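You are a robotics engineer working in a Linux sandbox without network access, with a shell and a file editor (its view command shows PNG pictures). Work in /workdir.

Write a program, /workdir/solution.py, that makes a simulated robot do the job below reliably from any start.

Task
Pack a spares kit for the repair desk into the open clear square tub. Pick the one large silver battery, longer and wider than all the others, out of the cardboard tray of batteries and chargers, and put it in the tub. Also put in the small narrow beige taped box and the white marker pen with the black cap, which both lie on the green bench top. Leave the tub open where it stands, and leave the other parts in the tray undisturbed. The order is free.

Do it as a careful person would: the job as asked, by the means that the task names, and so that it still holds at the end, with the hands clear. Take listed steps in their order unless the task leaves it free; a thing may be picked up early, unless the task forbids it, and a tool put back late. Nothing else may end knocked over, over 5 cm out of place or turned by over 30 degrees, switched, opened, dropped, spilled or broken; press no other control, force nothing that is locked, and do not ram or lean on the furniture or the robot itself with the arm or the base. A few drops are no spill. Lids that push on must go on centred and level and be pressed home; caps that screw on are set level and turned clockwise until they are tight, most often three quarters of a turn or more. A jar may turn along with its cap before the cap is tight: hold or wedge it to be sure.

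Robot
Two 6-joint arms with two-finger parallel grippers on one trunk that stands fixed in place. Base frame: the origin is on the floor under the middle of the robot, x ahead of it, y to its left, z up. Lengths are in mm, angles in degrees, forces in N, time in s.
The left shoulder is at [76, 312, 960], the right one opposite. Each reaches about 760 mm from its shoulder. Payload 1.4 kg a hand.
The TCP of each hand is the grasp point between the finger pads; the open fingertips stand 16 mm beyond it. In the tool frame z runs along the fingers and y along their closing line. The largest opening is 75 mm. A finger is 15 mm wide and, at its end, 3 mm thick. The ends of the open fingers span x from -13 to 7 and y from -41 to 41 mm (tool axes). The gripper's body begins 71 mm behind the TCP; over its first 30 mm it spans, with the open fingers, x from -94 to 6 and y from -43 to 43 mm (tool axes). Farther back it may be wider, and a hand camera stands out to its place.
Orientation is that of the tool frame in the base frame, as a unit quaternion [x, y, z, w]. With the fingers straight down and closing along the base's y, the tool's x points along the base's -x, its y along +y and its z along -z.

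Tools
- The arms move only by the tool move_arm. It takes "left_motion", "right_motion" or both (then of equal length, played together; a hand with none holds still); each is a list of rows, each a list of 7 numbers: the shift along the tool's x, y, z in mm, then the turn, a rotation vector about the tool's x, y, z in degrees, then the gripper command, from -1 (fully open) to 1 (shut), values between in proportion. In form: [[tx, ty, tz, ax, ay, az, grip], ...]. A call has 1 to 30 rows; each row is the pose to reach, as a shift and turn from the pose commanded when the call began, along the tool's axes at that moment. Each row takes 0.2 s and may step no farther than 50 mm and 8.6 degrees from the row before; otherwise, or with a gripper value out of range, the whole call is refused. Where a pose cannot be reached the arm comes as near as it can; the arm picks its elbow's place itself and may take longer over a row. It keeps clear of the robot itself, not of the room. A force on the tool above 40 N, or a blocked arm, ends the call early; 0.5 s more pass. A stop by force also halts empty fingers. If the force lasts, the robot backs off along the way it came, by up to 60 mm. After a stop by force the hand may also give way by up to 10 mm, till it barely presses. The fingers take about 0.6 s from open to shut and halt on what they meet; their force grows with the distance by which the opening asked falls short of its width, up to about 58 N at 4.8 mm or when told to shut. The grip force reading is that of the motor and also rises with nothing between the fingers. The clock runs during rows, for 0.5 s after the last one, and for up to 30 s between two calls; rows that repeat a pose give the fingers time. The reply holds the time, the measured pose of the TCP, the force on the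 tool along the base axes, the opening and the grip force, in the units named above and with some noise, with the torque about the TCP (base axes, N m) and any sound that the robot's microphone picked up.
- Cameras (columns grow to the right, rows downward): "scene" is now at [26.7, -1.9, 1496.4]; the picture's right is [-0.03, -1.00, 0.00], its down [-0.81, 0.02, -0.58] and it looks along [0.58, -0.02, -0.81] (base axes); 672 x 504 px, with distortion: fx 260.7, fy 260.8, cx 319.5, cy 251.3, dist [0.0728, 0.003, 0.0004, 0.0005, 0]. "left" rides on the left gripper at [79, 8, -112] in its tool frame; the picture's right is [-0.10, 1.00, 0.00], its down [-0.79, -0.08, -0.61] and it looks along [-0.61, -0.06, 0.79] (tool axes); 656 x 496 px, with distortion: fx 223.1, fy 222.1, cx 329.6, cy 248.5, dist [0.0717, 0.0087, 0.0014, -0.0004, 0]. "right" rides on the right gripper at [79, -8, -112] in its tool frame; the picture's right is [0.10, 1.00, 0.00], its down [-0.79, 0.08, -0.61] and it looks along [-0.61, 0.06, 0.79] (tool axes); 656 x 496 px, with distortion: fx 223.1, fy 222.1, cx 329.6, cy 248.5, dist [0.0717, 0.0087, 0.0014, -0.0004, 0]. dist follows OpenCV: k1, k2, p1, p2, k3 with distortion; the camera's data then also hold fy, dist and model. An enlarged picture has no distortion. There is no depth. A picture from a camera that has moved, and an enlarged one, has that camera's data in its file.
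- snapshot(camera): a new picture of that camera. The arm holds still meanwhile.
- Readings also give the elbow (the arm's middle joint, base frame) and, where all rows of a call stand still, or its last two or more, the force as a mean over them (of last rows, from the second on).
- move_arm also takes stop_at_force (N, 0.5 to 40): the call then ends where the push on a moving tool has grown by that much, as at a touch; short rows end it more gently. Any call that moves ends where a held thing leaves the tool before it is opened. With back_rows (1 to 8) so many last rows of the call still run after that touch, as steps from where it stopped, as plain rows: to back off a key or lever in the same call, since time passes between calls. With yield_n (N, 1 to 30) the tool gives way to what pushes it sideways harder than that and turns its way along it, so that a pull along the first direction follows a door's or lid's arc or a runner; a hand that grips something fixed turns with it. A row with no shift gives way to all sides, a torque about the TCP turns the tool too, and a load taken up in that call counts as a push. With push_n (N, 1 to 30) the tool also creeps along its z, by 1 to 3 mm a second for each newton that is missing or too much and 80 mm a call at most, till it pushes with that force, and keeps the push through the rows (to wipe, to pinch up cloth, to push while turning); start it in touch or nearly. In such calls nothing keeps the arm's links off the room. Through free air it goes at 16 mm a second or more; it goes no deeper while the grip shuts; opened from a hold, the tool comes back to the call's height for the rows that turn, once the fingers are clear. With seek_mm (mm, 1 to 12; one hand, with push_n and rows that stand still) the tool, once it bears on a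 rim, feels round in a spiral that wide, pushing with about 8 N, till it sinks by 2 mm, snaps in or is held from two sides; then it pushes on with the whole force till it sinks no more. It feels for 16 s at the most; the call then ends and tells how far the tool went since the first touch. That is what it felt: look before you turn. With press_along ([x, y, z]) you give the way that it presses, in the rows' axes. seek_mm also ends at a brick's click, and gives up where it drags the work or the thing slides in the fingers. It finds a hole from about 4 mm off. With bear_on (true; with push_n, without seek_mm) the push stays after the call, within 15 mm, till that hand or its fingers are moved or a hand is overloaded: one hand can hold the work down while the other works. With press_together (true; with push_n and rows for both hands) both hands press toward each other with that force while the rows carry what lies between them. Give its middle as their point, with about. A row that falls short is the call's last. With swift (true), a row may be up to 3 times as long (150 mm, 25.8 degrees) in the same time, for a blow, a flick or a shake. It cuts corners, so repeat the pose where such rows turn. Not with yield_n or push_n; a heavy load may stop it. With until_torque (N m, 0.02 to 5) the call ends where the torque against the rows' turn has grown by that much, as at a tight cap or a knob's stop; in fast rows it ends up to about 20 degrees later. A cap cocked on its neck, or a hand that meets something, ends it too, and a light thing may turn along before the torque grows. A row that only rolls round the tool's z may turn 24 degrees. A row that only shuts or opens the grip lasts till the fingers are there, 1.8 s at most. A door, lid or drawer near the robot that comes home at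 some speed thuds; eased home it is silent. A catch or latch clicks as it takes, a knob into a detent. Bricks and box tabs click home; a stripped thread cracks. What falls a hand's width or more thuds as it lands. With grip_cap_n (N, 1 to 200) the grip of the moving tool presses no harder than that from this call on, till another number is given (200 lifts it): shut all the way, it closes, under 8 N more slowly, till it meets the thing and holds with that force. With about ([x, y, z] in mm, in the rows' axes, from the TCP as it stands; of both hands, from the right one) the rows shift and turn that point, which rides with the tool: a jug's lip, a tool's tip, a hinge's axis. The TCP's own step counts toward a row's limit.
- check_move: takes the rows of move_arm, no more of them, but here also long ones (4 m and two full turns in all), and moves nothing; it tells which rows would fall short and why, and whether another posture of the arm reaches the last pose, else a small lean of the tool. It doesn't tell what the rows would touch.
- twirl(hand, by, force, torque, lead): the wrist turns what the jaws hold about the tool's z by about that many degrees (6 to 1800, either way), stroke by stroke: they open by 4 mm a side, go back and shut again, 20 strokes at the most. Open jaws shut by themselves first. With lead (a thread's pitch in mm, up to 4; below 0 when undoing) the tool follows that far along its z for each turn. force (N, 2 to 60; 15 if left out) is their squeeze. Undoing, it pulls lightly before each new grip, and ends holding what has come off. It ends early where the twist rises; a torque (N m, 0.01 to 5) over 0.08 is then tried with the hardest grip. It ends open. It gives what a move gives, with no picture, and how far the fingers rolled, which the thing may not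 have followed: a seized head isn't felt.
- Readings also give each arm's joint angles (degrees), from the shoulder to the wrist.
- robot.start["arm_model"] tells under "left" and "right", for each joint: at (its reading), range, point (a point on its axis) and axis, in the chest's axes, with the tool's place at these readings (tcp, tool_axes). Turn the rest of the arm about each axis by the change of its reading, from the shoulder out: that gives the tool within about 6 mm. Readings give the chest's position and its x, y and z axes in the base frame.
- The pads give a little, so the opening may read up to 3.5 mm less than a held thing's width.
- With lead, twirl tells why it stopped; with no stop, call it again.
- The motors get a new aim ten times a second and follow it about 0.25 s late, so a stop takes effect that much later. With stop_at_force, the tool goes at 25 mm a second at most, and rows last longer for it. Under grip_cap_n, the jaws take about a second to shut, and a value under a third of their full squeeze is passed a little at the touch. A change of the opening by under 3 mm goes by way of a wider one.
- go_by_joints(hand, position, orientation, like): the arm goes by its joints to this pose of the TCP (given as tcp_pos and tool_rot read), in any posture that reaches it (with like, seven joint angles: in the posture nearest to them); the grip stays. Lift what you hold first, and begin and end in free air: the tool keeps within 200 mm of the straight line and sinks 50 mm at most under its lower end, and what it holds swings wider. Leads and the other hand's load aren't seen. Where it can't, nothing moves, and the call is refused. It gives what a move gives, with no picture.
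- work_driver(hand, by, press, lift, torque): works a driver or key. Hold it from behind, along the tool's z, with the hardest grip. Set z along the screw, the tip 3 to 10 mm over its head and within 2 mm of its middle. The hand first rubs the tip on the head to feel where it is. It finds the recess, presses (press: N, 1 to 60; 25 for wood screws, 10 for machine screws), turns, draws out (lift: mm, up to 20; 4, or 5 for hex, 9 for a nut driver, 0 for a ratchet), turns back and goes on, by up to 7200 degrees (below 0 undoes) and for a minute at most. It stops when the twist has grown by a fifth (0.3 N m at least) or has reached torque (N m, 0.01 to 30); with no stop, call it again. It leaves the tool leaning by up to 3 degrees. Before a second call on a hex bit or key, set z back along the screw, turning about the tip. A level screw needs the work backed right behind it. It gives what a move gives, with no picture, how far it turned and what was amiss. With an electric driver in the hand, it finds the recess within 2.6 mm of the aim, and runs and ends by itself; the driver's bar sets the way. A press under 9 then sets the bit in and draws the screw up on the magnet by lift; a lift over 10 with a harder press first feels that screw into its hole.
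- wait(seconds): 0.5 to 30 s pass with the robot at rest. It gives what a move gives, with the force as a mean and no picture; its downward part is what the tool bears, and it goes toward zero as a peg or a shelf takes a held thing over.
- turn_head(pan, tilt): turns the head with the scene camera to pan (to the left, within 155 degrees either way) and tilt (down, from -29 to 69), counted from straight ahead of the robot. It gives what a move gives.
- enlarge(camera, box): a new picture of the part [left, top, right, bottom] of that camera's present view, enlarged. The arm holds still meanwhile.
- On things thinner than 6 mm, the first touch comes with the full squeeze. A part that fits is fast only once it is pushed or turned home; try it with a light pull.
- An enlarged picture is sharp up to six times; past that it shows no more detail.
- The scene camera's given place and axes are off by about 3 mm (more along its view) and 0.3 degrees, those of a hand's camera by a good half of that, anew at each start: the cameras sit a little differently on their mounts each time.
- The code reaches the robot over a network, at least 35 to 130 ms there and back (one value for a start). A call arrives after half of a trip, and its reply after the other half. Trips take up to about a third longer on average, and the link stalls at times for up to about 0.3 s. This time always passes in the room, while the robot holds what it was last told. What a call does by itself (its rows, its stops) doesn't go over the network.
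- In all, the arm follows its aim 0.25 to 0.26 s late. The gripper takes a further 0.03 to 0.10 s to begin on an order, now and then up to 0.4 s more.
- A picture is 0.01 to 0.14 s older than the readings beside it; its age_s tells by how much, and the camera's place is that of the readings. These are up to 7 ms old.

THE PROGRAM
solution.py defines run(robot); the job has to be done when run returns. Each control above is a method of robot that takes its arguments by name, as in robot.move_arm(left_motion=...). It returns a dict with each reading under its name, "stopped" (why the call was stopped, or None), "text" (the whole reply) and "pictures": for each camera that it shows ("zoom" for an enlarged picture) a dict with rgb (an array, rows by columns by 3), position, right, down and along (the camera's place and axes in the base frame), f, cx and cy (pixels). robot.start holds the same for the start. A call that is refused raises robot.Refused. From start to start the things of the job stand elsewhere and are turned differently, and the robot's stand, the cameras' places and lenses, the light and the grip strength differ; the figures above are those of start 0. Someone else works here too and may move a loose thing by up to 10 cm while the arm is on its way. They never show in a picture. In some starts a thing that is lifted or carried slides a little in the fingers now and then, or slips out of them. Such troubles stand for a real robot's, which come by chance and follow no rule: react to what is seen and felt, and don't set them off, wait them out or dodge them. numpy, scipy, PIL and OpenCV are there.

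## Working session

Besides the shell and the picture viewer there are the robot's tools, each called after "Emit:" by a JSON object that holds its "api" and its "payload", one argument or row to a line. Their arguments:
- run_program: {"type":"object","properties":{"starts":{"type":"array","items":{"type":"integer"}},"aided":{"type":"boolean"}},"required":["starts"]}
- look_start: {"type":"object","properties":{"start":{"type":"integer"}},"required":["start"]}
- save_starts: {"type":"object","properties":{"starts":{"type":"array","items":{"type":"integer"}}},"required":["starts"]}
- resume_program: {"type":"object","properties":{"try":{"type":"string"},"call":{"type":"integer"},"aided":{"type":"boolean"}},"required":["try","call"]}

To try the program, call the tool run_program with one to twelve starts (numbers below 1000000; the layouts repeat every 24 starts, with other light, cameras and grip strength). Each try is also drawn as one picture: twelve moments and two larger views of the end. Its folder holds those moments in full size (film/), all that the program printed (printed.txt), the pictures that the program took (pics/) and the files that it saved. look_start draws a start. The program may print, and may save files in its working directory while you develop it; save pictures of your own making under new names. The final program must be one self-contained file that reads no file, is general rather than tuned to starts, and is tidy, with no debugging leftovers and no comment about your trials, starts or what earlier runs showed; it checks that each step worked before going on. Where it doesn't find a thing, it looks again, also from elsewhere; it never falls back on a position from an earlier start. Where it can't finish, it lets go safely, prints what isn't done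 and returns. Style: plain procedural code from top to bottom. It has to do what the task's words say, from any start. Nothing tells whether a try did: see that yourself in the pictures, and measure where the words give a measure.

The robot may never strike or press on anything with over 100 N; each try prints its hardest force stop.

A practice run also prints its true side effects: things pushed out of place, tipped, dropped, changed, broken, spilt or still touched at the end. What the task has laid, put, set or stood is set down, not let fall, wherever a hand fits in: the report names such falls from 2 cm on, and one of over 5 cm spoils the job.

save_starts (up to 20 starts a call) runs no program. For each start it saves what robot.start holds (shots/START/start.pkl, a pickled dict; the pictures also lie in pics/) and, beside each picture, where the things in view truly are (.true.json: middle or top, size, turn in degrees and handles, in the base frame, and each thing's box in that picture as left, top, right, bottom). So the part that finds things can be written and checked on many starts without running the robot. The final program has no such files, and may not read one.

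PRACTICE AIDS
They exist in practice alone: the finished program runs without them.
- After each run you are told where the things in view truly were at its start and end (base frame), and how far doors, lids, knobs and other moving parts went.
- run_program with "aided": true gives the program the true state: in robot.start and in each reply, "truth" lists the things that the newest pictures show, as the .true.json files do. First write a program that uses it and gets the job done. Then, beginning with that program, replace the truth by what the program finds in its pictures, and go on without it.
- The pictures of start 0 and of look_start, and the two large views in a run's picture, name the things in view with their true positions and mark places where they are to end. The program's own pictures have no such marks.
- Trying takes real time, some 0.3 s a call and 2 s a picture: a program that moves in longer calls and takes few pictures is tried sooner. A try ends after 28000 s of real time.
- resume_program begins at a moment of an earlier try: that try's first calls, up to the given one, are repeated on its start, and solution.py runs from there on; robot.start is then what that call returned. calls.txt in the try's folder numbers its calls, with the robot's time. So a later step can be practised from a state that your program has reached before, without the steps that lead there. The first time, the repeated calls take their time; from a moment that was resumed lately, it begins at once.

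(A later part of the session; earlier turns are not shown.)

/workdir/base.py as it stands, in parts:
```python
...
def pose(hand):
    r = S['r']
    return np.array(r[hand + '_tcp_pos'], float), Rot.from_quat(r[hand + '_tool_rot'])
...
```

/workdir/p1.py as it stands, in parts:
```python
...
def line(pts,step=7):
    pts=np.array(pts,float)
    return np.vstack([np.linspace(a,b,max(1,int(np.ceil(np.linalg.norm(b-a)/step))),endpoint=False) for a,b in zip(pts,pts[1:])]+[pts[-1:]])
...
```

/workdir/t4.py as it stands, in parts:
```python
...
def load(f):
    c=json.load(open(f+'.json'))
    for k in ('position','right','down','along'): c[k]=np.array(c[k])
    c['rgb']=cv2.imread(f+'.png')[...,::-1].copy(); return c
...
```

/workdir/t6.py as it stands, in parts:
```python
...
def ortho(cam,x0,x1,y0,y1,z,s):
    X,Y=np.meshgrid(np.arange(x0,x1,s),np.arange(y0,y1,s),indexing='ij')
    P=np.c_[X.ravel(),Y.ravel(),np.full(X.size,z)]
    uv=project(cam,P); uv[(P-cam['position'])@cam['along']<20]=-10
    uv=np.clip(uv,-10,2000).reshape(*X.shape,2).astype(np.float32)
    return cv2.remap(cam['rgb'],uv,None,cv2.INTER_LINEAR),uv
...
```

View /workdir/v/a.png

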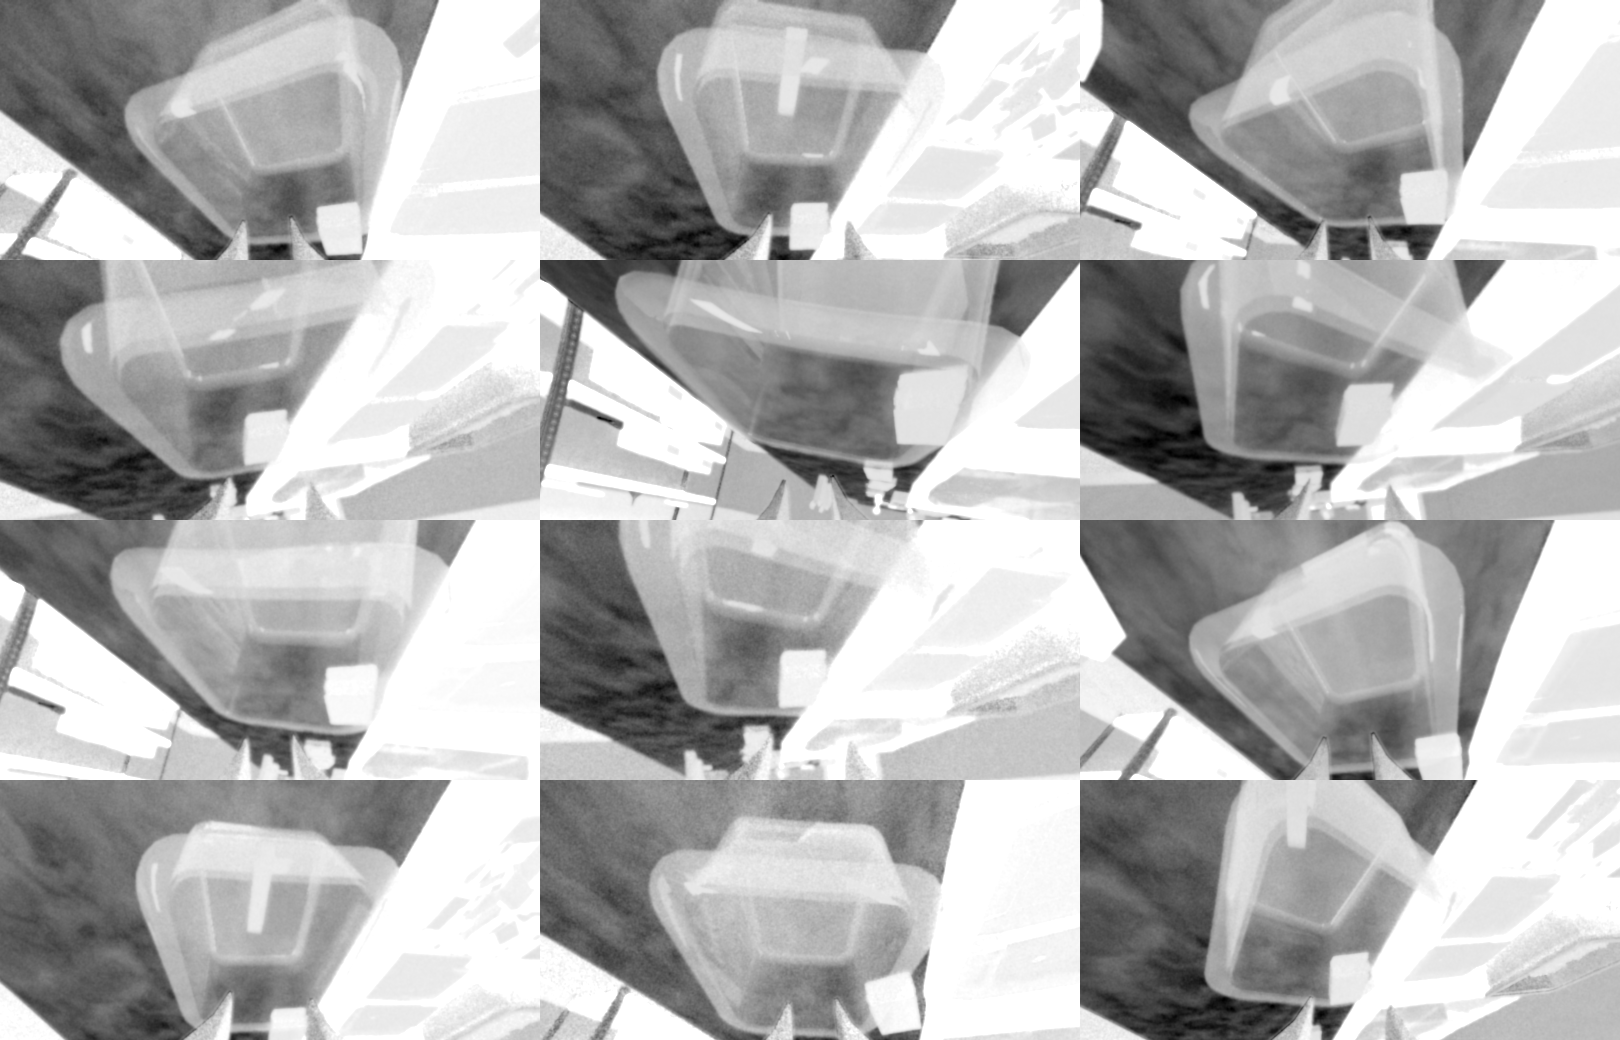

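```bash
mkdir -p /workdir/src; cd /workdir; cat > src/a_head.py <<'E'
"""Packs the large battery, the taped box and the marker pen into the clear tub.

Lengths are in mm and angles in degrees. A pose is (position, matrix whose columns are the axes).
The scene camera finds the things, the hand cameras correct the arms' errors close up, and a
search over grips and tilts finds a way of setting each thing down that the arm can reach.
"""
import cv2
import numpy as np
from scipy.optimize import least_squares
from scipy.spatial.transform import Rotation

BENCH_Z = 720.0
TRAY_FLOOR_Z = 724.0
TUB_FLOOR_Z = 726.0
UP = np.array([0.0, 0.0, 1.0])

# Half sizes. A thing's x axis is its long one: toward the battery's lead and the pen's cap.
HALF = {
    "battery": np.array([30.3, 14.5, 4.5]),
    "box": np.array([42.5, 25.0, 20.0]),
    "pen": np.array([67.5, 9.0, 9.0]),
    "tub": np.array([88.0, 81.0, 50.0]),
    "tray": np.array([237.5, 219.0, 35.0]),
    "bin": np.array([72.0, 102.0, 37.0]),
}
SIDE = {"left": 1, "right": -1}
JOINT_LOW = np.array([-140.0, -80.0, 14.0, -84.0, 8.0, -113.0])
JOINT_HIGH = np.array([165.0, 112.0, 170.0, 85.0, 172.0, 113.0])
STRETCH_LIMIT = 511.0

# Mixes of log red, green and blue in which the edges of the things stand out.
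WARM, RED, BLUE, DARK, YELLOW, COOL = range(6)
CHANNELS = np.array([[1, -1, 0], [1, 0, 0], [0, 0, 1], [0, -1, 0], [1, 0, -1], [-1, 0, 1]], np.float32)


# ---------------------------------------------------------------- geometry

def turn(vector):
    return Rotation.from_rotvec(vector, degrees=True).as_matrix()


def turn_vector(matrix):
    return Rotation.from_matrix(matrix).as_rotvec(degrees=True)


def euler(order, angles):
    return Rotation.from_euler(order, angles, degrees=True).as_matrix()


def unit(v):
    return v / (np.linalg.norm(v, axis=-1, keepdims=True) + 1e-9)


def heading(pose):
    return np.degrees(np.arctan2(pose[1][1, 0], pose[1][0, 0]))


def to_world(pose, points):
    """Points given in the frame of one pose, or of a whole batch of poses, in the base frame."""
    return points @ np.swapaxes(pose[1], -1, -2) + pose[0][..., None, :]


def to_local(pose, points):
    return (points - pose[0]) @ pose[1]


def chain(a, b):
    return a[0] + (a[1] @ b[0][..., None])[..., 0], a[1] @ b[1]


def inverse(pose):
    back = np.swapaxes(pose[1], -1, -2)
    return -(back @ pose[0][..., None])[..., 0], back


def nudged(pose, change):
    """The pose shifted by change[:3] and turned about its own origin by change[3:]."""
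    return pose[0] + change[..., :3], turn(change[..., 3:]) @ pose[1]


def polyline(corners, step):
    corners = np.array(corners, float)
    parts = [np.linspace(a, b, max(1, int(np.ceil(np.linalg.norm(b - a) / step))), endpoint=False)
             for a, b in zip(corners, corners[1:])]
    return np.vstack(parts + [corners[-1:]])


def box_corners(half):
    return np.array([[x, y, z] for x in (-1, 1) for y in (-1, 1) for z in (-1, 1)]) * half


def search(cost, start, spread, count, rounds):
    """Cross-entropy search. cost rates a batch of vectors; returns the least cost and its vector."""
    random = np.random.default_rng(0)
    mean = best = np.array(start, float)
    covariance = np.diag(np.square(spread, dtype=float))
    for _ in range(rounds):
        root = np.linalg.cholesky(covariance + 1e-9 * np.eye(len(mean)))
        tries = mean + random.standard_normal((count, len(mean))) @ root.T
        tries[0] = best
        costs = cost(tries)
        elite = tries[np.argsort(costs)[:count // 7]]
        covariance = 0.3 * covariance + 0.7 * (elite - mean).T @ (elite - mean) / len(elite)
        mean, best = elite.mean(0), elite[0]
    return costs.min(), best


# ---------------------------------------------------------------- arm kinematics

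def arm_base(hand):
    return np.array([60.0, 300.0 * SIDE[hand], 960.0])


def joints_for(hand, pose):
    """The six joint angles for tool poses, and the distance from the shoulder to the wrist."""
    x, z = pose[1][..., 0], pose[1][..., 2]
    wrist = pose[0] - 44.0 * x - 166.35 * z - arm_base(hand)
    swing = np.arctan2(wrist[..., 1], wrist[..., 0])
    out = np.stack([np.cos(swing), np.sin(swing), 0 * swing], -1)
    pitch = np.arctan2((z * out).sum(-1), z[..., 2]) % (2 * np.pi)
    ahead = np.hypot(wrist[..., 0], wrist[..., 1]) - 20.0 - 74.0 * np.sin(pitch)
    above = wrist[..., 2] - 74.0 * np.cos(pitch)
    stretch = np.hypot(ahead, above)
    bend = np.arccos(np.clip((stretch ** 2 - 264.0 ** 2 - 252.25 ** 2) / (2 * 264.0 * 252.25), -1, 1))
    shoulder = np.arctan2(ahead, above) - np.arctan2(252.25 * np.sin(bend), 264.0 + 252.25 * np.cos(bend))
    elbow = bend + np.radians(13.76)
    sideways = np.arcsin(np.clip((z * np.cross(UP, out)).sum(-1), -1, 1))
    unrolled = out * np.cos(pitch)[..., None] - UP * np.sin(pitch)[..., None]
    roll = np.arctan2((np.cross(unrolled, x) * z).sum(-1), (unrolled * x).sum(-1))
    side = SIDE[hand]
    angles = [-side * swing, shoulder, elbow, pitch - shoulder - elbow, np.pi / 2 + side * sideways, -side * roll]
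    return np.degrees(np.stack(angles, -1)), stretch


def pose_for(hand, joints):
    swing, shoulder, elbow, wrist, sideways, roll = np.radians(joints)
    side = SIDE[hand]
    out = np.array([np.cos(swing), -side * np.sin(swing), 0.0])
    pitch = shoulder + elbow + wrist
    slopes = np.array([shoulder, shoulder + elbow - np.radians(13.76), pitch, pitch + np.pi / 2])
    upper, fore, link, unrolled = np.outer(np.sin(slopes), out) + np.outer(np.cos(slopes), UP)
    z = link * np.sin(sideways) - side * np.cross(UP, out) * np.cos(sideways)
    x = turn(-side * np.degrees(roll) * z) @ unrolled
    position = arm_base(hand) + 20.0 * out + 264.0 * upper + 252.25 * fore + 74.0 * link + 44.0 * x + 166.35 * z
    return position, np.stack([x, np.cross(z, x), z], 1)


def overreach(hand, pose):
    """Zero for tool poses that the arm takes with some room to spare, else how far off they are."""
    joints, stretch = joints_for(hand, pose)
    beyond = np.maximum(np.maximum(JOINT_LOW - joints, joints - JOINT_HIGH), 0).sum(-1)
    return np.maximum(stretch - STRETCH_LIMIT, 0) + beyond


E
cat > src/b_see.py <<'E'
# ---------------------------------------------------------------- seeing

def project(view, points):
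    """Pixel places of points; those behind the camera land outside the picture."""
    local = (points - view["position"]) @ np.stack([view["right"], view["down"], view["along"]], 1)
    depth = np.maximum(local[..., 2], 1e-3)
    x, y = np.clip(local[..., 0] / depth, -4, 4), np.clip(local[..., 1] / depth, -4, 4)
    if view.get("dist") is not None:
        k1, k2, p1, p2, k3 = view["dist"]
        r2 = x * x + y * y
        gain = 1 + r2 * (k1 + r2 * (k2 + r2 * k3))
        x, y = (x * gain + 2 * p1 * x * y + p2 * (r2 + 2 * x * x),
                y * gain + 2 * p2 * x * y + p1 * (r2 + 2 * y * y))
    return np.stack([view["f"] * x + view["cx"], view.get("fy", view["f"]) * y + view["cy"]], -1)


def sample(image, pixels):
    return cv2.remap(image, pixels.astype(np.float32), None, cv2.INTER_LINEAR)


def in_picture(view, pixels):
    return np.all((pixels > 2) & (pixels < np.array(view["rgb"].shape[1::-1]) - 3), axis=-1)


def edge_field(rgb, channel, faint):
    """Gradient directions in one colour channel; steps well below `faint` count for little."""
    level = cv2.GaussianBlur(np.log(rgb.astype(np.float32) + 12) @ CHANNELS[channel], (0, 0), 1.0)
    slope = np.dstack(np.gradient(level)[::-1])
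    steep = np.linalg.norm(slope, axis=2)
    return slope / np.hypot(cv2.dilate(steep, np.ones((3, 3))), faint)[..., None]


def straight_edge(a, b, inward, channel, step):
    """Edge samples as rows of: point, tangent, direction in which the channel rises, channel."""
    a, b = np.array(a, float), np.array(b, float)
    count = max(2, round(np.linalg.norm(b - a) / step))
    return [[*(a + (b - a) * (k + 0.5) / count), *unit(b - a), *inward, channel] for k in range(count)]


def rounded_ring(half_x, half_y, radius, z):
    """Points round a rounded rectangle and their outward normals."""
    points, normals = [], []
    for quarter in range(4):
        a, b = (half_x, half_y) if quarter % 2 == 0 else (half_y, half_x)
        side = [([a, y * (b - radius), z], [1, 0, 0]) for y in np.linspace(-0.92, 0.92, 11)]
        for angle in np.radians([9, 27, 45, 63, 81]):
            normal = np.array([np.cos(angle), np.sin(angle), 0])
            side.append(([a - radius, b - radius, z] + radius * normal, normal))
        points += [turn(90 * quarter * UP) @ point for point, _ in side]
        normals += [turn(90 * quarter * UP) @ normal for _, normal in side]
    return np.array(points), np.array(normals)


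TUBP = [88, 81, 38, 49, 73, 66, 24, 50, 64, 57, 18, -45]
def tub_edges(eye):
    rows = []
    for ring, rise in ((rounded_ring(*TUBP[:4]), -1), (rounded_ring(*TUBP[4:8]), 1)):
        rows += [[*p, *np.cross(UP, n), *(rise * n), WARM] for p, n in zip(*ring)]
    mouth = ring[0]
    foot, normals = rounded_ring(*TUBP[8:])
    facing = ((eye - foot) * (normals - 0.1 * UP)).sum(1) > 0
    rows += [[*p, *np.cross(UP, n), *-n, WARM] for p, n in zip(foot[facing], normals[facing])]
    for k in np.flatnonzero(facing != np.roll(facing, 1)):
        low, high = (foot[k] + foot[k - 1]) / 2, (mouth[k] + mouth[k - 1]) / 2
        rows += straight_edge(low, low + 0.8 * (high - low), -normals[k], WARM, 10)
    return rows


def box_edges(eye, up):
    rows = []
    faces = [sign * axis for axis in np.eye(3) for sign in (-1, 1)]
    for face in faces:
        for other in faces:
            if face @ other != 0 or (eye - face * HALF["box"]) @ face < 0:
                continue
            middle, along = (face + other) * (HALF["box"] - 0.4), np.cross(face, other) * HALF["box"]
            if face @ up > 0.7:
                rows += straight_edge(middle - along, middle + along, -other, RED, 6)
            if (eye - other * HALF["box"]) @ other < 0:
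                rows += straight_edge(middle - along, middle + along, -other, WARM, 6)
    return rows


def pen_edges(eye):
    axis = np.array([1.0, 0.0, 0.0])
    front = 8.6 * unit(eye * [0, 1, 1])
    flank = np.cross(axis, front)
    rows = []
    for side in (flank, -flank):
        rows += straight_edge(side - 57 * axis, side + 20 * axis, -side, RED, 5)
        rows += straight_edge(1.05 * side + 24 * axis, 1.05 * side + 62 * axis, -side, DARK, 5)
    for x, rise, channel in ((-58.5, 1, RED), (21.5, -1, RED), (67, -1, DARK), (-67.5, 1, DARK)):
        end_on = channel == DARK and (eye[0] - x) * x > 0
        crown = -front if end_on else front
        for angle in np.radians(np.linspace(-50, 50, 8 if channel == RED else 3)):
            point = x * axis + crown * np.cos(angle) + flank * np.sin(angle)
            rows.append([*point, *unit(np.cross(axis, point)), *(rise * axis), channel])
    return rows


def battery_edges(eye):
    z = 4.0 * np.sign(eye[2])
    rows = straight_edge([-30, -13, z], [-30, 13, z], [1, 0, 0], BLUE, 2.5)
    rows += straight_edge([22.5, -13, z], [22.5, 13, z], [1, 0, 0], YELLOW, 2)
    rows += straight_edge([30.3, -12, 0], [30.3, 12, 0], [-1, 0, 0], YELLOW, 6)
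    for side in (-1, 1):
        rows += straight_edge([-28, 14.2 * side, z], [21, 14.2 * side, z], [0, -side, 0], BLUE, 3)
    return rows


def tray_edges():
    """The outside of the tray as seen from above its near right corner."""
    x, y, z = HALF["tray"]
    rows = straight_edge([-x, -y, -z], [x, -y, -z], [0, 1, 0], WARM, 10)
    for a, b, inward in (([-x, y, z], [x, y, z], [0, -1, 0]), ([-x, -y, z], [-x, y, z], [1, 0, 0]),
                         ([-x, -y, z], [x, -y, z], [0, 1, 0])):
        rows += straight_edge(a, b, inward, RED, 12)
    return rows


def outline(name, eye, up):
    """Edge samples of a thing in its own frame, as seen from `eye`."""
    if name == "bin":
        rows = [[*p, *np.cross(UP, n), *-n, COOL] for p, n in zip(*rounded_ring(*HALF[name][:2], 10, HALF[name][2]))]
    elif name == "tray":
        rows = tray_edges()
    elif name == "box":
        rows = box_edges(eye, up)
    else:
        rows = {"tub": tub_edges, "pen": pen_edges, "battery": battery_edges}[name](eye)
    rows = np.array(rows)
    return rows[:, :3], rows[:, 3:6], unit(rows[:, 6:9]), rows[:, 9].astype(int)


def faint_step(name):
    return 0.015 if name == "tub" else 0.05


def fit_outline(view, name, pose, spread, blurs, hidden=None):
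    """Moves a thing until its outline lies on the picture's edges. Returns the match (0 to 1) and the pose."""
    spread = np.array(spread, float)
    fields = {}
    change = np.zeros(6)
    for stage, blur in enumerate(blurs):
        now = nudged(pose, change)
        points, tangents, rises, channels = outline(name, to_local(now, view["position"]), now[1][2])
        pixels, along, toward = (project(view, to_world(now, points + d)) for d in (0, tangents, rises))
        normals = unit((along - pixels)[:, ::-1] * [1, -1])
        normals *= np.sign((normals * (toward - pixels)).sum(1))[:, None]
        shown = in_picture(view, pixels)
        if hidden is not None:
            shown &= sample(hidden, pixels[None])[0] == 0
        if shown.mean() < 0.3:
            return 0.0, pose
        layers = []
        for channel in set(channels[shown]):
            if channel not in fields:
                fields[channel] = edge_field(view["rgb"], channel, faint_step(name))
            field = cv2.GaussianBlur(fields[channel], (0, 0), blur) if blur else fields[channel]
            layers.append((field * np.hypot(1, blur / 1.6), shown & (channels == channel)))

        def match(changes):
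            places = project(view, to_world(nudged(pose, changes), points))
            return sum((sample(field, places[:, used]) * normals[used]).sum(2).clip(-0.1, 1).sum(1)
                       for field, used in layers) / shown.sum()

        def cost(changes):
            return 0.002 * np.square(changes / (spread + 1e-3)).sum(1) - match(changes)

        change = search(cost, change, spread * 0.45 ** stage, 210, 11)[1]
    return match(change[None])[0], nudged(pose, change)


def candidates(view, name, lying, height, area, count):
    """The best places for a thing's top outline in a view from above of area (x0, x1, y0, y1)."""
    scale = {"battery": 1.5, "tray": 3.0}.get(name, 2.0)
    points, _, rises, channels = outline(name, 1e4 * lying[2], lying[2])
    points, rises = points @ lying.T, rises @ lying.T
    top = points[:, 2] > points[:, 2].max() - 10
    xs, ys = np.arange(area[0], area[1], scale), np.arange(area[2], area[3], scale)
    grid = np.stack(np.meshgrid(xs, ys, [height + np.median(points[top, 2])]), -1)[:, :, 0]
    pixels = project(view, grid)
    plan_view = sample(view["rgb"], pixels)
    valid = cv2.erode(in_picture(view, pixels).astype(np.float32), np.ones((7, 7)))[..., None]
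    fields = {channel: cv2.GaussianBlur(valid * edge_field(plan_view, channel, faint_step(name)), (0, 0), 0.8)
              for channel in set(channels[top])}
    if name in ("tray", "bin"):
        yaws = np.arange(-12, 12.1, 1.0)
    else:
        yaws = np.arange(0, 360, 5.0) if name in ("battery", "pen") else np.arange(0, 180, 3.0)
    best, best_yaw = np.full(grid.shape[:2], -1.0), np.zeros(grid.shape[:2])
    reach = int(np.linalg.norm(HALF[name]) / scale) + 2
    for yaw in yaws:
        cells = np.round(points @ turn(yaw * UP).T / scale).astype(int) + reach
        normals = rises @ turn(yaw * UP).T
        score = 0
        for channel, field in fields.items():
            used = top & (channels == channel)
            for axis in (0, 1):
                kernel = np.zeros((2 * reach + 1, 2 * reach + 1), np.float32)
                np.add.at(kernel, (cells[used, 1], cells[used, 0]), normals[used, axis] / top.sum())
                score = score + cv2.filter2D(field[..., axis], -1, kernel, borderType=cv2.BORDER_CONSTANT)
        best_yaw[score > best] = yaw
        best = np.maximum(best, score)
    found = []
    for _ in range(count):
        row, column = np.unravel_index(best.argmax(), best.shape)
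        found.append((np.array([xs[column], ys[row], height]), turn(best_yaw[row, column] * UP) @ lying))
        cv2.circle(best, (int(column), int(row)), int(12 / scale), -1.0, -1)
    return found


E
cat > t7.py <<'E'
import pickle,glob,time,sys
exec(open('src/a_head.py').read()+open('src/b_see.py').read())
np.set_printoptions(precision=1,suppress=True,linewidth=200)
N={'battery':'large battery','box':'narrow taped box','pen':'marker pen','tub':'clear kit tub'}
def tpose(T,n):
    t=T[N[n]]; M=turn(t['yaw']*UP); return np.array(t['centre'])-(16.5*M[:,0] if n=='battery' else 0),M
if __name__=='__main__':
  for n,zi,h,area in (('battery',0,730,(280,860,60,660)),('box',1,740,(250,820,-400,200)),('pen',1,729,(250,820,-400,200)),('tub',1,770,(250,880,-400,240)),('tray',0,755,(250,880,40,680)),('bin',0,761,(280,900,60,660))):
    for f in sorted(glob.glob('runs/00[45]*/data.pkl')):
        D=pickle.load(open(f,'rb')); v=D['zoom'][zi]; t0=time.time()
        C=candidates(v,n,np.eye(3),h,area,3); t1=time.time()
        R=[fit_outline(v,n,c,[2,2,0,0,0,2],[1.5,0]) for c in C]
        tp=tpose(D['truth'],n if n in N else 'battery')
        print(n,f[9:16],' | '.join(f'{s:.2f} {(p[0]-tp[0])[:2]} {(heading(p)-heading(tp)+90)%180-90:.1f}' for s,p in R),f'{t1-t0:.1f} {time.time()-t1:.1f}')
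E
python3 t7.py
```

```text
battery start1/ 0.90 [ 0.9 -7.2] 1.8 | 0.60 [ 154.5 -319.8] 10.1 | 0.51 [-117.1 -148.1] -16.7 1.8 0.2
battery start2/ 0.87 [-1.   2.4] 2.6 | 0.61 [-52.4 -79.4] -12.2 | 0.54 [-118.6 -140.5] -18.1 1.8 0.2
battery start11 0.90 [-1.4 -4.2] 2.0 | 0.51 [-118.5 -145.9] -14.9 | 0.54 [-53.2 -85.7] -14.4 1.8 0.1
battery start14 0.90 [-2.7 -2.1] 2.3 | 0.54 [-120.  -143.6] -15.6 | 0.83 [-2.7  5.7] 2.4 1.8 0.1
battery start17 0.90 [ -9.2 -13.1] 1.9 | 0.53 [-125.2 -153.5] -16.5 | 0.53 [-60.2 -93.6] -13.8 1.8 0.1
battery start3/ 0.88 [2.4 1.2] 1.8 | 0.50 [-116.  -141.9] -19.3 | 0.82 [2.3 9. ] 2.1 1.9 0.1
battery start4/ 0.88 [ 1.9 -0.7] 1.9 | 0.59 [-260.  -287.8] 0.4 | 0.51 [-50.5 -83.4] -13.7 1.8 0.1
battery start6/ 0.90 [ 2.1 -3.1] 2.0 | 0.60 [ 158.  -314.9] 10.1 | 0.52 [-115.5 -144.8] -16.7 1.8 0.1
box start1/ 0.87 [-0. -3.] -0.1 | 0.47 [-13.3  -5. ] -0.3 | 0.29 [215.1 201.6] -2.1 1.6 0.2
box start2/ 0.80 [1.1 4. ] 0.4 | 0.80 [1.  4.3] 0.5 | 0.32 [397.5 252.2] 72.4 1.6 0.2
box start11 0.84 [-0.4  1.6] -0.5 | 0.48 [-14.9  12.9] -0.7 | 0.84 [-0.2  1.4] -0.5 1.6 0.2
box start14 0.88 [-3.2  0.9] -0.6 | 0.88 [-3.5  0.9] -0.4 | 0.28 [-10.5  13.9] -1.1 1.6 0.2
box start17 0.86 [-8.6 -4.5] -0.0 | 0.34 [-27.9   1.7] -1.2 | 0.31 [151.6 152.7] 4.1 1.6 0.2
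box start3/ 0.86 [-0.7  3.6] 0.1 | 0.45 [-18.2   6.2] -0.0 | 0.85 [-0.5  3.6] 0.3 1.6 0.2
box start4/ 0.79 [ 0.6 -1. ] -0.8 | 0.46 [-17.3  12.7] -1.0 | 0.79 [ 0.7 -1.1] -0.9 1.6 0.2
box start6/ 0.84 [ 2.4 -0.2] 0.1 | 0.84 [ 2.3 -0.2] -0.0 | 0.49 [17.1 -4. ] -0.2 1.5 0.2
pen start1/ 0.77 [-0.3 -0.7] -0.1 | 0.65 [-32.2  19.1] -0.1 | 0.54 [301.4 162.8] 37.0 0.9 0.2
pen start2/ 0.81 [1.9 2.3] -0.3 | 0.63 [ 36.8 -10.6] -0.3 | 0.41 [-37.1 154.9] 9.8 0.9 0.1
pen start11 0.74 [ 1.8 -0.9] -0.3 | 0.56 [32.6 21.3] -0.6 | 0.53 [322.5  63.1] -28.2 0.9 0.1
pen start14 0.72 [-2.1  2. ] -0.3 | 0.61 [-22.2  33.9] 0.5 | 0.37 [-13.1 133.3] 42.8 0.9 0.2
pen start17 0.75 [-6.5 -8.5] -0.1 | 0.55 [ 26.9 -23.5] 0.0 | 0.42 [-26.1  64.6] 13.4 0.9 0.1
pen start3/ 0.73 [2.3 2. ] 0.5 | 0.57 [40.   3.4] 0.0 | 0.40 [ 42.5 140.8] -12.3 0.9 0.2
pen start4/ 0.76 [-0.5 -1.5] -0.6 | 0.56 [  2.6 -38.6] -0.1 | 0.39 [40.5 93.1] 74.9 0.9 0.2
pen start6/ 0.77 [ 4.3 -1.5] 0.1 | 0.58 [40.5  8.3] 0.1 | 0.45 [298.   24.6] -35.9 0.9 0.2
tub start1/ 0.65 [-1.5 -3.6] -0.0 | 0.29 [  2.3 -43.5] 4.1 | 0.29 [48.5  5.1] 5.9 0.5 0.2
tub start2/ 0.66 [-1.8  4.6] -0.4 | 0.66 [-1.8  4.4] -0.3 | 0.30 [ 7.5 36.3] 0.6 0.5 0.2
tub start11 0.67 [-3. -0.] -0.8 | 0.35 [-4.  24.8] -5.3 | 0.29 [ 95.7 181.5] 81.8 0.5 0.2
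tub start14 0.64 [-4.7 -0.3] -0.7 | 0.28 [-9.9 33.7] -9.1 | 0.25 [  30.1 -142.5] -0.2 0.6 0.2
tub start17 0.57 [-13.   -5.8] -0.3 | 0.26 [-120.2   29.8] 10.6 | 0.31 [-17.8 -31.6] 1.5 0.6 0.3
tub start3/ 0.56 [-2.3  2.3] 0.3 | 0.26 [-278.8  -92.5] 2.3 | 0.26 [-286.3 -100.3] -86.5 0.6 0.2
tub start4/ 0.72 [-0.  -0.5] -0.3 | 0.72 [ 0.  -0.6] -0.4 | 0.31 [-3.1 52.2] -4.1 0.6 0.2
tub start6/ 0.65 [ 0.4 -0.4] -0.1 | 0.31 [-31.3  11.4] 0.5 | 0.28 [-10.5 -27.9] -1.0 0.6 0.2
tray start1/ 0.41 [-53.1 -63.3] -88.3 | 0.32 [-71.6 -63.3] -88.3 | 0.28 [-18.  -57.1] -85.8 0.2 0.2
tray start2/ 0.56 [-59.5 -41.6] -88.0 | 0.46 [-91.5 -41.7] -87.9 | 0.50 [-19.4 -41.5] -87.9 0.2 0.2
tray start11 0.56 [-54.1 -46.3] -88.2 | 0.49 [-17.5 -46.4] -88.1 | 0.47 [-72.6 -46.3] -88.2 0.2 0.3
tray start14 0.43 [-60.6 -59.2] -88.3 | 0.36 [-94.3 -58.9] -88.1 | 0.30 [-26.4 -59.1] -88.2 0.2 0.2
tray start17 0.57 [-63.7 -53.3] -88.4 | 0.51 [-22.  -53.5] -88.4 | 0.48 [-94.5 -53.2] -88.3 0.2 0.3
tray start3/ 0.55 [-57.1 -43. ] -88.3 | 0.46 [-86.8 -43. ] -88.1 | 0.50 [-15.  -43.1] -88.2 0.2 0.2
tray start4/ 0.55 [-53.8 -45.5] -88.2 | 0.47 [-71.5 -45.6] -88.1 | 0.48 [-17.8 -45.5] -88.1 0.2 0.2
tray start6/ 0.38 [-52.3 -59.3] -88.1 | 0.29 [-70.9 -59.3] -88.0 | 0.25 [-18.6 -51.8] -86.1 0.2 0.2
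bin start1/ 0.54 [118.2  44.1] 89.9 | 0.50 [128.4  44.1] -89.9 | 0.39 [109.9  38. ] -82.3 0.2 0.1
bin start2/ 0.56 [115.6  55.7] -89.4 | 0.42 [107.6  49.6] -82.7 | 0.40 [-183.5   19.1] 89.4 0.2 0.1
bin start11 0.53 [114.8  46.3] -89.8 | 0.47 [125.   46.3] 90.0 | 0.39 [108.1  42.6] -83.5 0.2 0.1
bin start14 0.57 [114.   50.2] -89.5 | 0.37 [-181.8   12.1] 87.7 | 0.37 [105.1  42.4] -81.5 0.2 0.1
bin start17 0.56 [105.2  29. ] 89.7 | 0.37 [-187.8    3.8] 89.1 | 0.31 [74.5 41.9] 83.4 0.2 0.1
bin start3/ 0.55 [119.7  53.7] -89.4 | 0.39 [110.   47.7] -82.9 | 0.36 [-173.9   18.8] 89.6 0.2 0.1
bin start4/ 0.51 [121.1  52.1] -89.9 | 0.50 [131.3  52.4] -89.7 | 0.41 [112.8  46.8] -83.2 0.2 0.1
bin start6/ 0.51 [119.7  47.9] -89.9 | 0.50 [129.9  48.2] -89.8 | 0.38 [109.6  42.1] -82.3 0.2 0.1
```

```bash
cd /workdir; cat > t8.py <<'E'
from t7 import *
D=pickle.load(open('runs/005_start4/data.pkl','rb')); v=D['zoom'][0]
s=0.65
xs,ys=np.arange(850,250,-s),np.arange(600,60,-s)
g=np.stack(np.meshgrid(xs,ys,[790.],indexing='ij'),-1)[:,:,0]
im=sample(v['rgb'],project(v,g))[...,::-1].copy(); o=im.copy()
for x in range(260,850,20): cv2.line(o,(0,int((850-x)/s)),(2000,int((850-x)/s)),(0,255,255)); cv2.putText(im,str(x),(0,int((850-x)/s)),0,.35,(0,0,255))
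for y in range(80,600,40): cv2.line(o,(int((600-y)/s),0),(int((600-y)/s),2000),(0,255,255)); cv2.putText(im,str(y),(int((600-y)/s),10),0,.35,(0,0,255))
cv2.imwrite('v/a.png',cv2.addWeighted(im,.85,o,.15,0))
E
python3 t8.py
```

```text
(no output)
```

View /workdir/v/a.png

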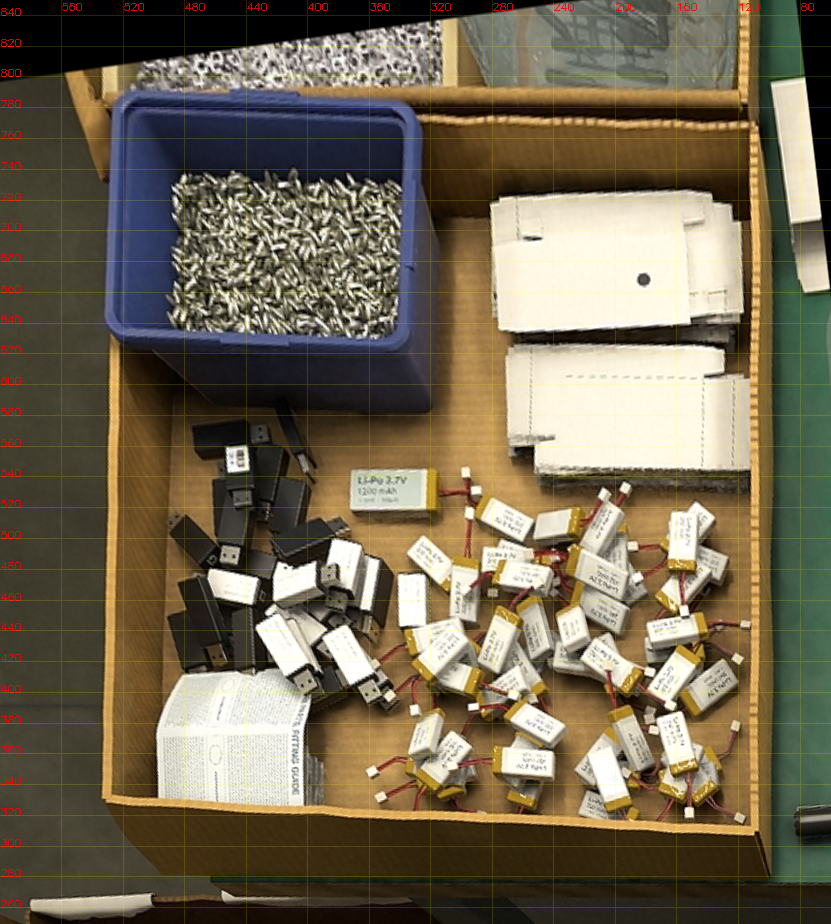

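```bash
cd /workdir; python3 - <<'E'
s=open('src/b_see.py').read()
a=s.index('def tray_edges'); b=s.index('def outline')
s=s[:a]+'''def tray_edges():
    z = HALF["tray"][2]
    near_right, near_left, far_left, far_right = np.array(
        [[-238, -213, z], [-216, 214, z], [229, 208, z], [222, -213, z]])
    return (straight_edge(near_right - 2 * z * UP, far_right - 2 * z * UP, [0, 1, 0], WARM, 10)
            + straight_edge(near_right, near_left, [1, 0, 0], RED, 10)
            + straight_edge(near_left, far_left, [0, -1, 0], RED, 20)
            + straight_edge(far_right, (far_left + far_right) / 2, [1, 0, 0], RED, 10))


'''+s[b:]
s=s.replace('''    """Moves a thing until its outline lies on the picture's edges. Returns the match (0 to 1) and the pose."""''','''    """Moves a thing until its outline lies on the picture's edges.

    Returns a sighting: how well it matches (0 to 1), the pose, and the edge samples that were met.
    """''')
s=s.replace("            return 0.0, pose\n",'            return {"match": 0.0, "pose": pose}\n')
a=s.index("        def match(changes)"); b=s.index('def candidates')
s=s[:a]+'''        def agreement(changes):
            places = project(view, to_world(nudged(pose, changes), points))
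            values = np.zeros(places.shape[:2])
            for field, used in layers:
                values[:, used] = (sample(field, places[:, used]) * normals[used]).sum(2).clip(-0.1, 1)
            return values

        def cost(changes):
            return 0.002 * np.square(changes / (spread + 1e-3)).sum(1) - agreement(changes).sum(1) / shown.sum()

        change = search(cost, change, spread * 0.45 ** stage, 210, 11)[1]
    values, now = agreement(change[None])[0], nudged(pose, change)
    met = values > 0.2
    return {"match": values.sum() / shown.sum(), "pose": now, "view": view, "points": points[met],
            "pixels": project(view, to_world(now, points[met])), "normals": normals[met]}


'''+s[b:]
s+='''def corrected_view(view, tool, error):
    """A hand camera's view, moved from where the arm reads it to be by the hand's error."""
    spin = turn(error[3:])
    axes = {axis: spin @ view[axis] for axis in ("right", "down", "along")}
    return {**view, **axes, "position": tool[0] + error[:3] + spin @ (view["position"] - tool[0])}


def finger_corners(opening, side):
    """The outer edge of one finger, from its straight side round the tip to its slanting side."""
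    edge = np.array([[6, 25, -70], [6, 25, -53], [6, 3, 16], [-7, 3, 16], [-93, 25, -54], [-93, 25, -70]], float)
    return (edge + [0, opening / 2, 0]) * [1, side, 1]


def covered_by_hand(view, tool, opening, held_corners=None):
    """Marks the pixels of a hand's picture that show the gripper or what it holds."""
    parts = [box_corners(np.array([51, 46, 11])) + [-44, 0, -78], box_corners(np.array([30, 30, 45])) + [-44, 0, -130]]
    for side in (-1, 1):
        outer = finger_corners(opening, side)
        parts.append(np.vstack([outer, outer * [1, 0, 1] + [0, side * opening / 2, 0]]))
    if held_corners is not None:
        parts.append(held_corners)
    mask = np.zeros(view["rgb"].shape[:2], np.uint8)
    for part in parts:
        cv2.fillConvexPoly(mask, cv2.convexHull(project(view, to_world(tool, part)).astype(np.int32)), 255)
    return cv2.dilate(mask, np.ones((9, 9)))


def misfit(sighting, view, pose):
    """How far a pose's edges lie from the sighted ones, in units of their uncertainty."""
    offsets = ((project(view, to_world(pose, sighting["points"])) - sighting["pixels"]) * sighting["normals"]).sum(1)
    pixels_per_mm = view["f"] / np.linalg.norm(sighting["pose"][0] - view["position"])
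    return offsets / (np.hypot(0.3, 0.4 * pixels_per_mm) * np.sqrt(len(offsets) / 12))


'''
open('src/b_see.py','w').write(s)
s=open('src/a_head.py').read()
s=s.replace('[237.5, 219.0, 35.0]','[238.0, 214.0, 35.0]').replace('[72.0, 102.0, 37.0]','[81.0, 101.0, 38.0]')
open('src/a_head.py','w').write(s)
E
cat > t9.py <<'E'
from t7 import *
out=[]
for f in sorted(glob.glob('runs/00[45]*/data.pkl')):
    D=pickle.load(open(f,'rb')); v=D['zoom'][0]; b=fit_outline(v,'battery',candidates(v,'battery',np.eye(3),730,(520,680,300,480),1)[0],[2,2,0,0,0,2],[1.5,0])
    print(f,end=' ')
    for n,h in (('tray',755),('bin',762)):
        s=fit_outline(v,n,candidates(v,n,np.eye(3),h,(250,900,40,680),1)[0],[3,3,0,0,0,1],[1.5,0]); print(n,round(s['match'],2),s['pose'][0]-b['pose'][0],round(heading(s['pose']),1),end=' ')
    print()
    for h in D['hand']:
        n=[k for k in N if k in h['tag']]
        if not n: continue
        n=n[0]; v=h['cam']; tool=(h['p'],Rotation.from_quat(h['q']).as_matrix()); tp=tpose({**D['truth'],**{t['name']:t for t in h['truth']}},n)
        if n=='battery': tp=(tp[0]-[0,0,1],turn(2*UP)@tp[1])
        hid=covered_by_hand(v,tool,h['w']); t0=time.time()
        if n=='tub': s=fit_outline(v,n,tp,[9,9,7,3.5,3.5,3.5],[9,4,2,0],hid)
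        else:
            r=HALF[n][0]+50; x,y,z=tp[0]
            s=max((fit_outline(v,n,c,[4,4,6,3,3,3],[3,1.5,0],hid) for c in candidates(v,n,np.eye(3),z,(x-r,x+r,y-r,y+r),2)),key=lambda s:s['match'])
        if s['match']==0: print('  none',n); continue
        r=least_squares(lambda e:np.r_[misfit(s,corrected_view(v,tool,e),tp),e/[6,6,6,3.5,3.5,3.5]],np.zeros(6))
        if n=='tub' or '005_start1' in f: print('  ',h['hand'][0],n,f"{s['match']:.2f}",r.x,np.sqrt(np.diag(np.linalg.inv(r.jac.T@r.jac))),f'{r.cost:.1f} {time.time()-t0:.1f}')
        out.append((n,s,hid,tool,r.x,f))
pickle.dump(out,open('fits.pkl','wb'))
ims=[]
for n,s,hid,*_ in out:
    if n!='tub': continue
    v=s['view']; im=v['rgb'][...,::-1].copy(); im[hid>0]=im[hid>0]//2+[60,0,0]
    for u in project(v,to_world(s['pose'],outline(n,to_local(s['pose'],v['position']),UP)[0])): cv2.circle(im,(int(u[0]*8),int(u[1]*8)),8,(0,0,255),-1,shift=3)
    ims.append(im[:260,80:580])
ims=ims[:16]
cv2.imwrite('v/a.png',np.vstack([np.hstack(ims[i:i+4]) for i in range(0,len(ims),4)]))
E
python3 t9.py
```

```text
runs/004_start1/data.pkl tray 0.51 [-65.4 -49.5  25. ] -0.0 bin 0.57 [122.5  50.2  32. ] -2.2 
   l tub 0.50 [-2.9  3.9 -2.  -1.7 -1.   1.8] [0.2 0.3 0.3 0.2 0.1 0.2] 0.7 0.2
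   r tub 0.40 [-9.8  1.6  7.8  4.5  2.9 -4.5] [0.2 0.4 0.4 0.2 0.2 0.2] 4.2 0.2
runs/004_start2/data.pkl tray 0.67 [-27.1 -50.3  25. ] 0.3 bin 0.58 [122.8  52.5  32. ] -2.1 
   l tub 0.49 [  0.4   9.5 -11.    0.5   2.4   1.2] [0.3 0.3 0.2 0.2 0.1 0.3] 3.2 0.2
   r tub 0.41 [ 2.4 -3.6  7.6  0.5  3.5  1.7] [0.3 0.3 0.6 0.2 0.3 0.2] 1.7 0.2
runs/005_start11/data.pkl tray 0.48 [-65.  -48.6  25. ] -0.2 bin 0.53 [121.8  49.1  32. ] -1.8 
   l battery 0.91 [-0.3  9.6 -5.3  0.2 -0.2  2. ] [4.5 3.6 2.  1.7 1.9 0.7] 2.6 0.4
   l battery 0.91 [-2.   6.9 -2.   0.1 -0.4  2.1] [2.4 1.2 1.6 1.6 2.4 0.7] 1.0 0.4
   l tub 0.47 [-0.4  1.  -3.3 -2.3 -3.7  0.3] [0.2 0.3 0.4 0.3 0.1 0.2] 1.0 0.2
   r box 0.85 [ 2.9 -2.  -1.5 -2.1 -0.4 -0. ] [1.9 2.  0.9 0.9 0.8 0.4] 0.4 0.4
   r box 0.86 [ 3.  -1.6 -0.5 -1.7 -0.3  0.1] [1.  1.1 0.7 0.9 0.8 0.4] 0.3 0.4
   r pen 0.86 [-2.6 -4.6 -0.6  0.1 -3.2  0.1] [3.4 4.2 1.6 1.7 1.4 0.3] 1.0 0.5
   r pen 0.87 [-1.2 -4.4 -0.9  0.8 -3.5  0.1] [2.5 3.2 1.1 2.1 1.7 0.3] 0.9 0.5
   r tub 0.38 [-4.9  1.5 11.9  0.4 -1.9  0. ] [0.3 0.5 0.4 0.3 0.1 0.2] 2.5 0.2
runs/005_start14/data.pkl tray 0.53 [-67.6 -49.9  25. ] 0.1 bin 0.56 [123.5  51.1  32. ] -2.1 
   l battery 0.91 [-2.   5.6 -2.2 -1.2 -0.7  4.5] [4.2 3.3 2.1 1.5 1.8 0.7] 1.9 0.4
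   l battery 0.92 [-2.3  2.6 -1.   0.1 -1.4  3.9] [1.8 0.9 1.9 1.4 2.  0.7] 1.0 0.4
   l tub 0.49 [-3.8 -0.   0.2 -2.1 -1.3  2.9] [0.2 0.2 0.3 0.1 0.1 0.2] 0.8 0.2
   r box 0.83 [ 1.8 -0.1 -6.4  0.2  1.7 -1.9] [1.5 1.8 0.8 0.8 0.7 0.4] 0.9 0.4
   r box 0.85 [ 1.  -0.7 -5.2 -0.1  1.4 -1.9] [0.8 1.  0.7 0.9 0.7 0.4] 0.6 0.4
   r pen 0.86 [ 1.8 -8.8 -4.3 -1.9  1.7 -2.4] [4.3 3.1 1.9 1.4 1.8 0.3] 2.1 0.5
   r pen 0.87 [  1.3 -10.4  -6.1  -0.5   2.1  -2.2] [3.2 2.1 1.5 1.6 2.3 0.3] 2.6 0.5
   r tub 0.35 [-16.5  -9.6  14.2   9.5  -3.7   5.8] [0.3 0.3 0.2 0.2 0.2 0.2] 13.6 0.2
runs/005_start17/data.pkl tray 0.62 [-22.9 -46.6  25. ] -0.1 bin 0.36 [83.  50.5 32. ] -3.7 
   l battery 0.93 [-1.7  8.9 -5.  -2.6 -0.2  3.3] [4.3 3.5 2.  1.6 1.9 0.7] 3.5 0.4
   l battery 0.91 [-0.9  5.9 -1.8 -1.5 -1.9  2.8] [2.1 1.1 1.8 1.5 2.2 0.7] 1.3 0.4
   l tub 0.44 [ 1.   8.6 -2.1 -2.6  1.5 -2.2] [0.3 0.5 0.2 0.2 0.1 0.4] 1.7 0.2
   r box 0.85 [-1.3 -4.1 -6.7  0.2  0.9  1. ] [2.2 1.7 1.  0.7 1.  0.4] 1.0 0.4
   r box 0.85 [-0.3 -5.3 -4.9  0.6  0.8  1. ] [1.2 0.9 0.8 0.7 1.  0.4] 0.8 0.4
   r pen 0.87 [-2.7 -1.9 -3.9 -2.6  0.   0.4] [2.7 4.6 1.4 1.8 1.1 0.3] 0.7 0.5
   r pen 0.86 [-1.5 -3.9 -4.8 -2.3 -0.2  0.3] [1.7 3.4 1.1 2.5 1.3 0.3] 0.8 0.5
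   r tub 0.31 [ -2.4 -15.1  -1.5   8.6  -2.6   0.2] [0.3 0.2 0.2 0.1 0.2 0.2] 6.6 0.2
runs/005_start3/data.pkl tray 0.55 [-62.2 -50.2  25. ] -0.1 bin 0.58 [124.   51.3  32. ] -2.1 
   l tub 0.44 [ 6.2 -0.2 -4.3 -5.9  5.1 -0.8] [0.2 0.3 0.2 0.2 0.2 0.2] 3.3 0.1
   r tub 0.41 [-8.8  4.   9.7 -1.6 -0.1  0.2] [0.2 0.4 0.3 0.2 0.2 0.2] 2.7 0.1
runs/005_start4/data.pkl tray 0.79 [-28.2 -51.   25. ] 0.1 bin 0.62 [124.4  52.1  32. ] -2.2 
   l tub 0.53 [ 2.7  5.8 -4.   1.5 -2.1 -1.1] [0.2 0.3 0.4 0.2 0.1 0.2] 1.1 0.1
   r tub 0.49 [ 3.  -4.9  1.1  3.4  1.  -1.9] [0.2 0.6 0.4 0.3 0.1 0.2] 1.2 0.1
runs/005_start6/data.pkl tray 0.49 [-64.7 -49.3  25. ] 0.0 bin 0.58 [122.9  50.2  32. ] -2.0 
   l tub 0.51 [ -0.2   6.5 -10.3   5.1   0.5  -5.2] [0.3 0.5 0.3 0.3 0.1 0.2] 4.2 0.2
   r tub 0.42 [-3.4 -1.9  1.2  4.6 -1.9 -1.6] [0.2 0.2 0.3 0.2 0.1 0.2] 1.4 0.2
```

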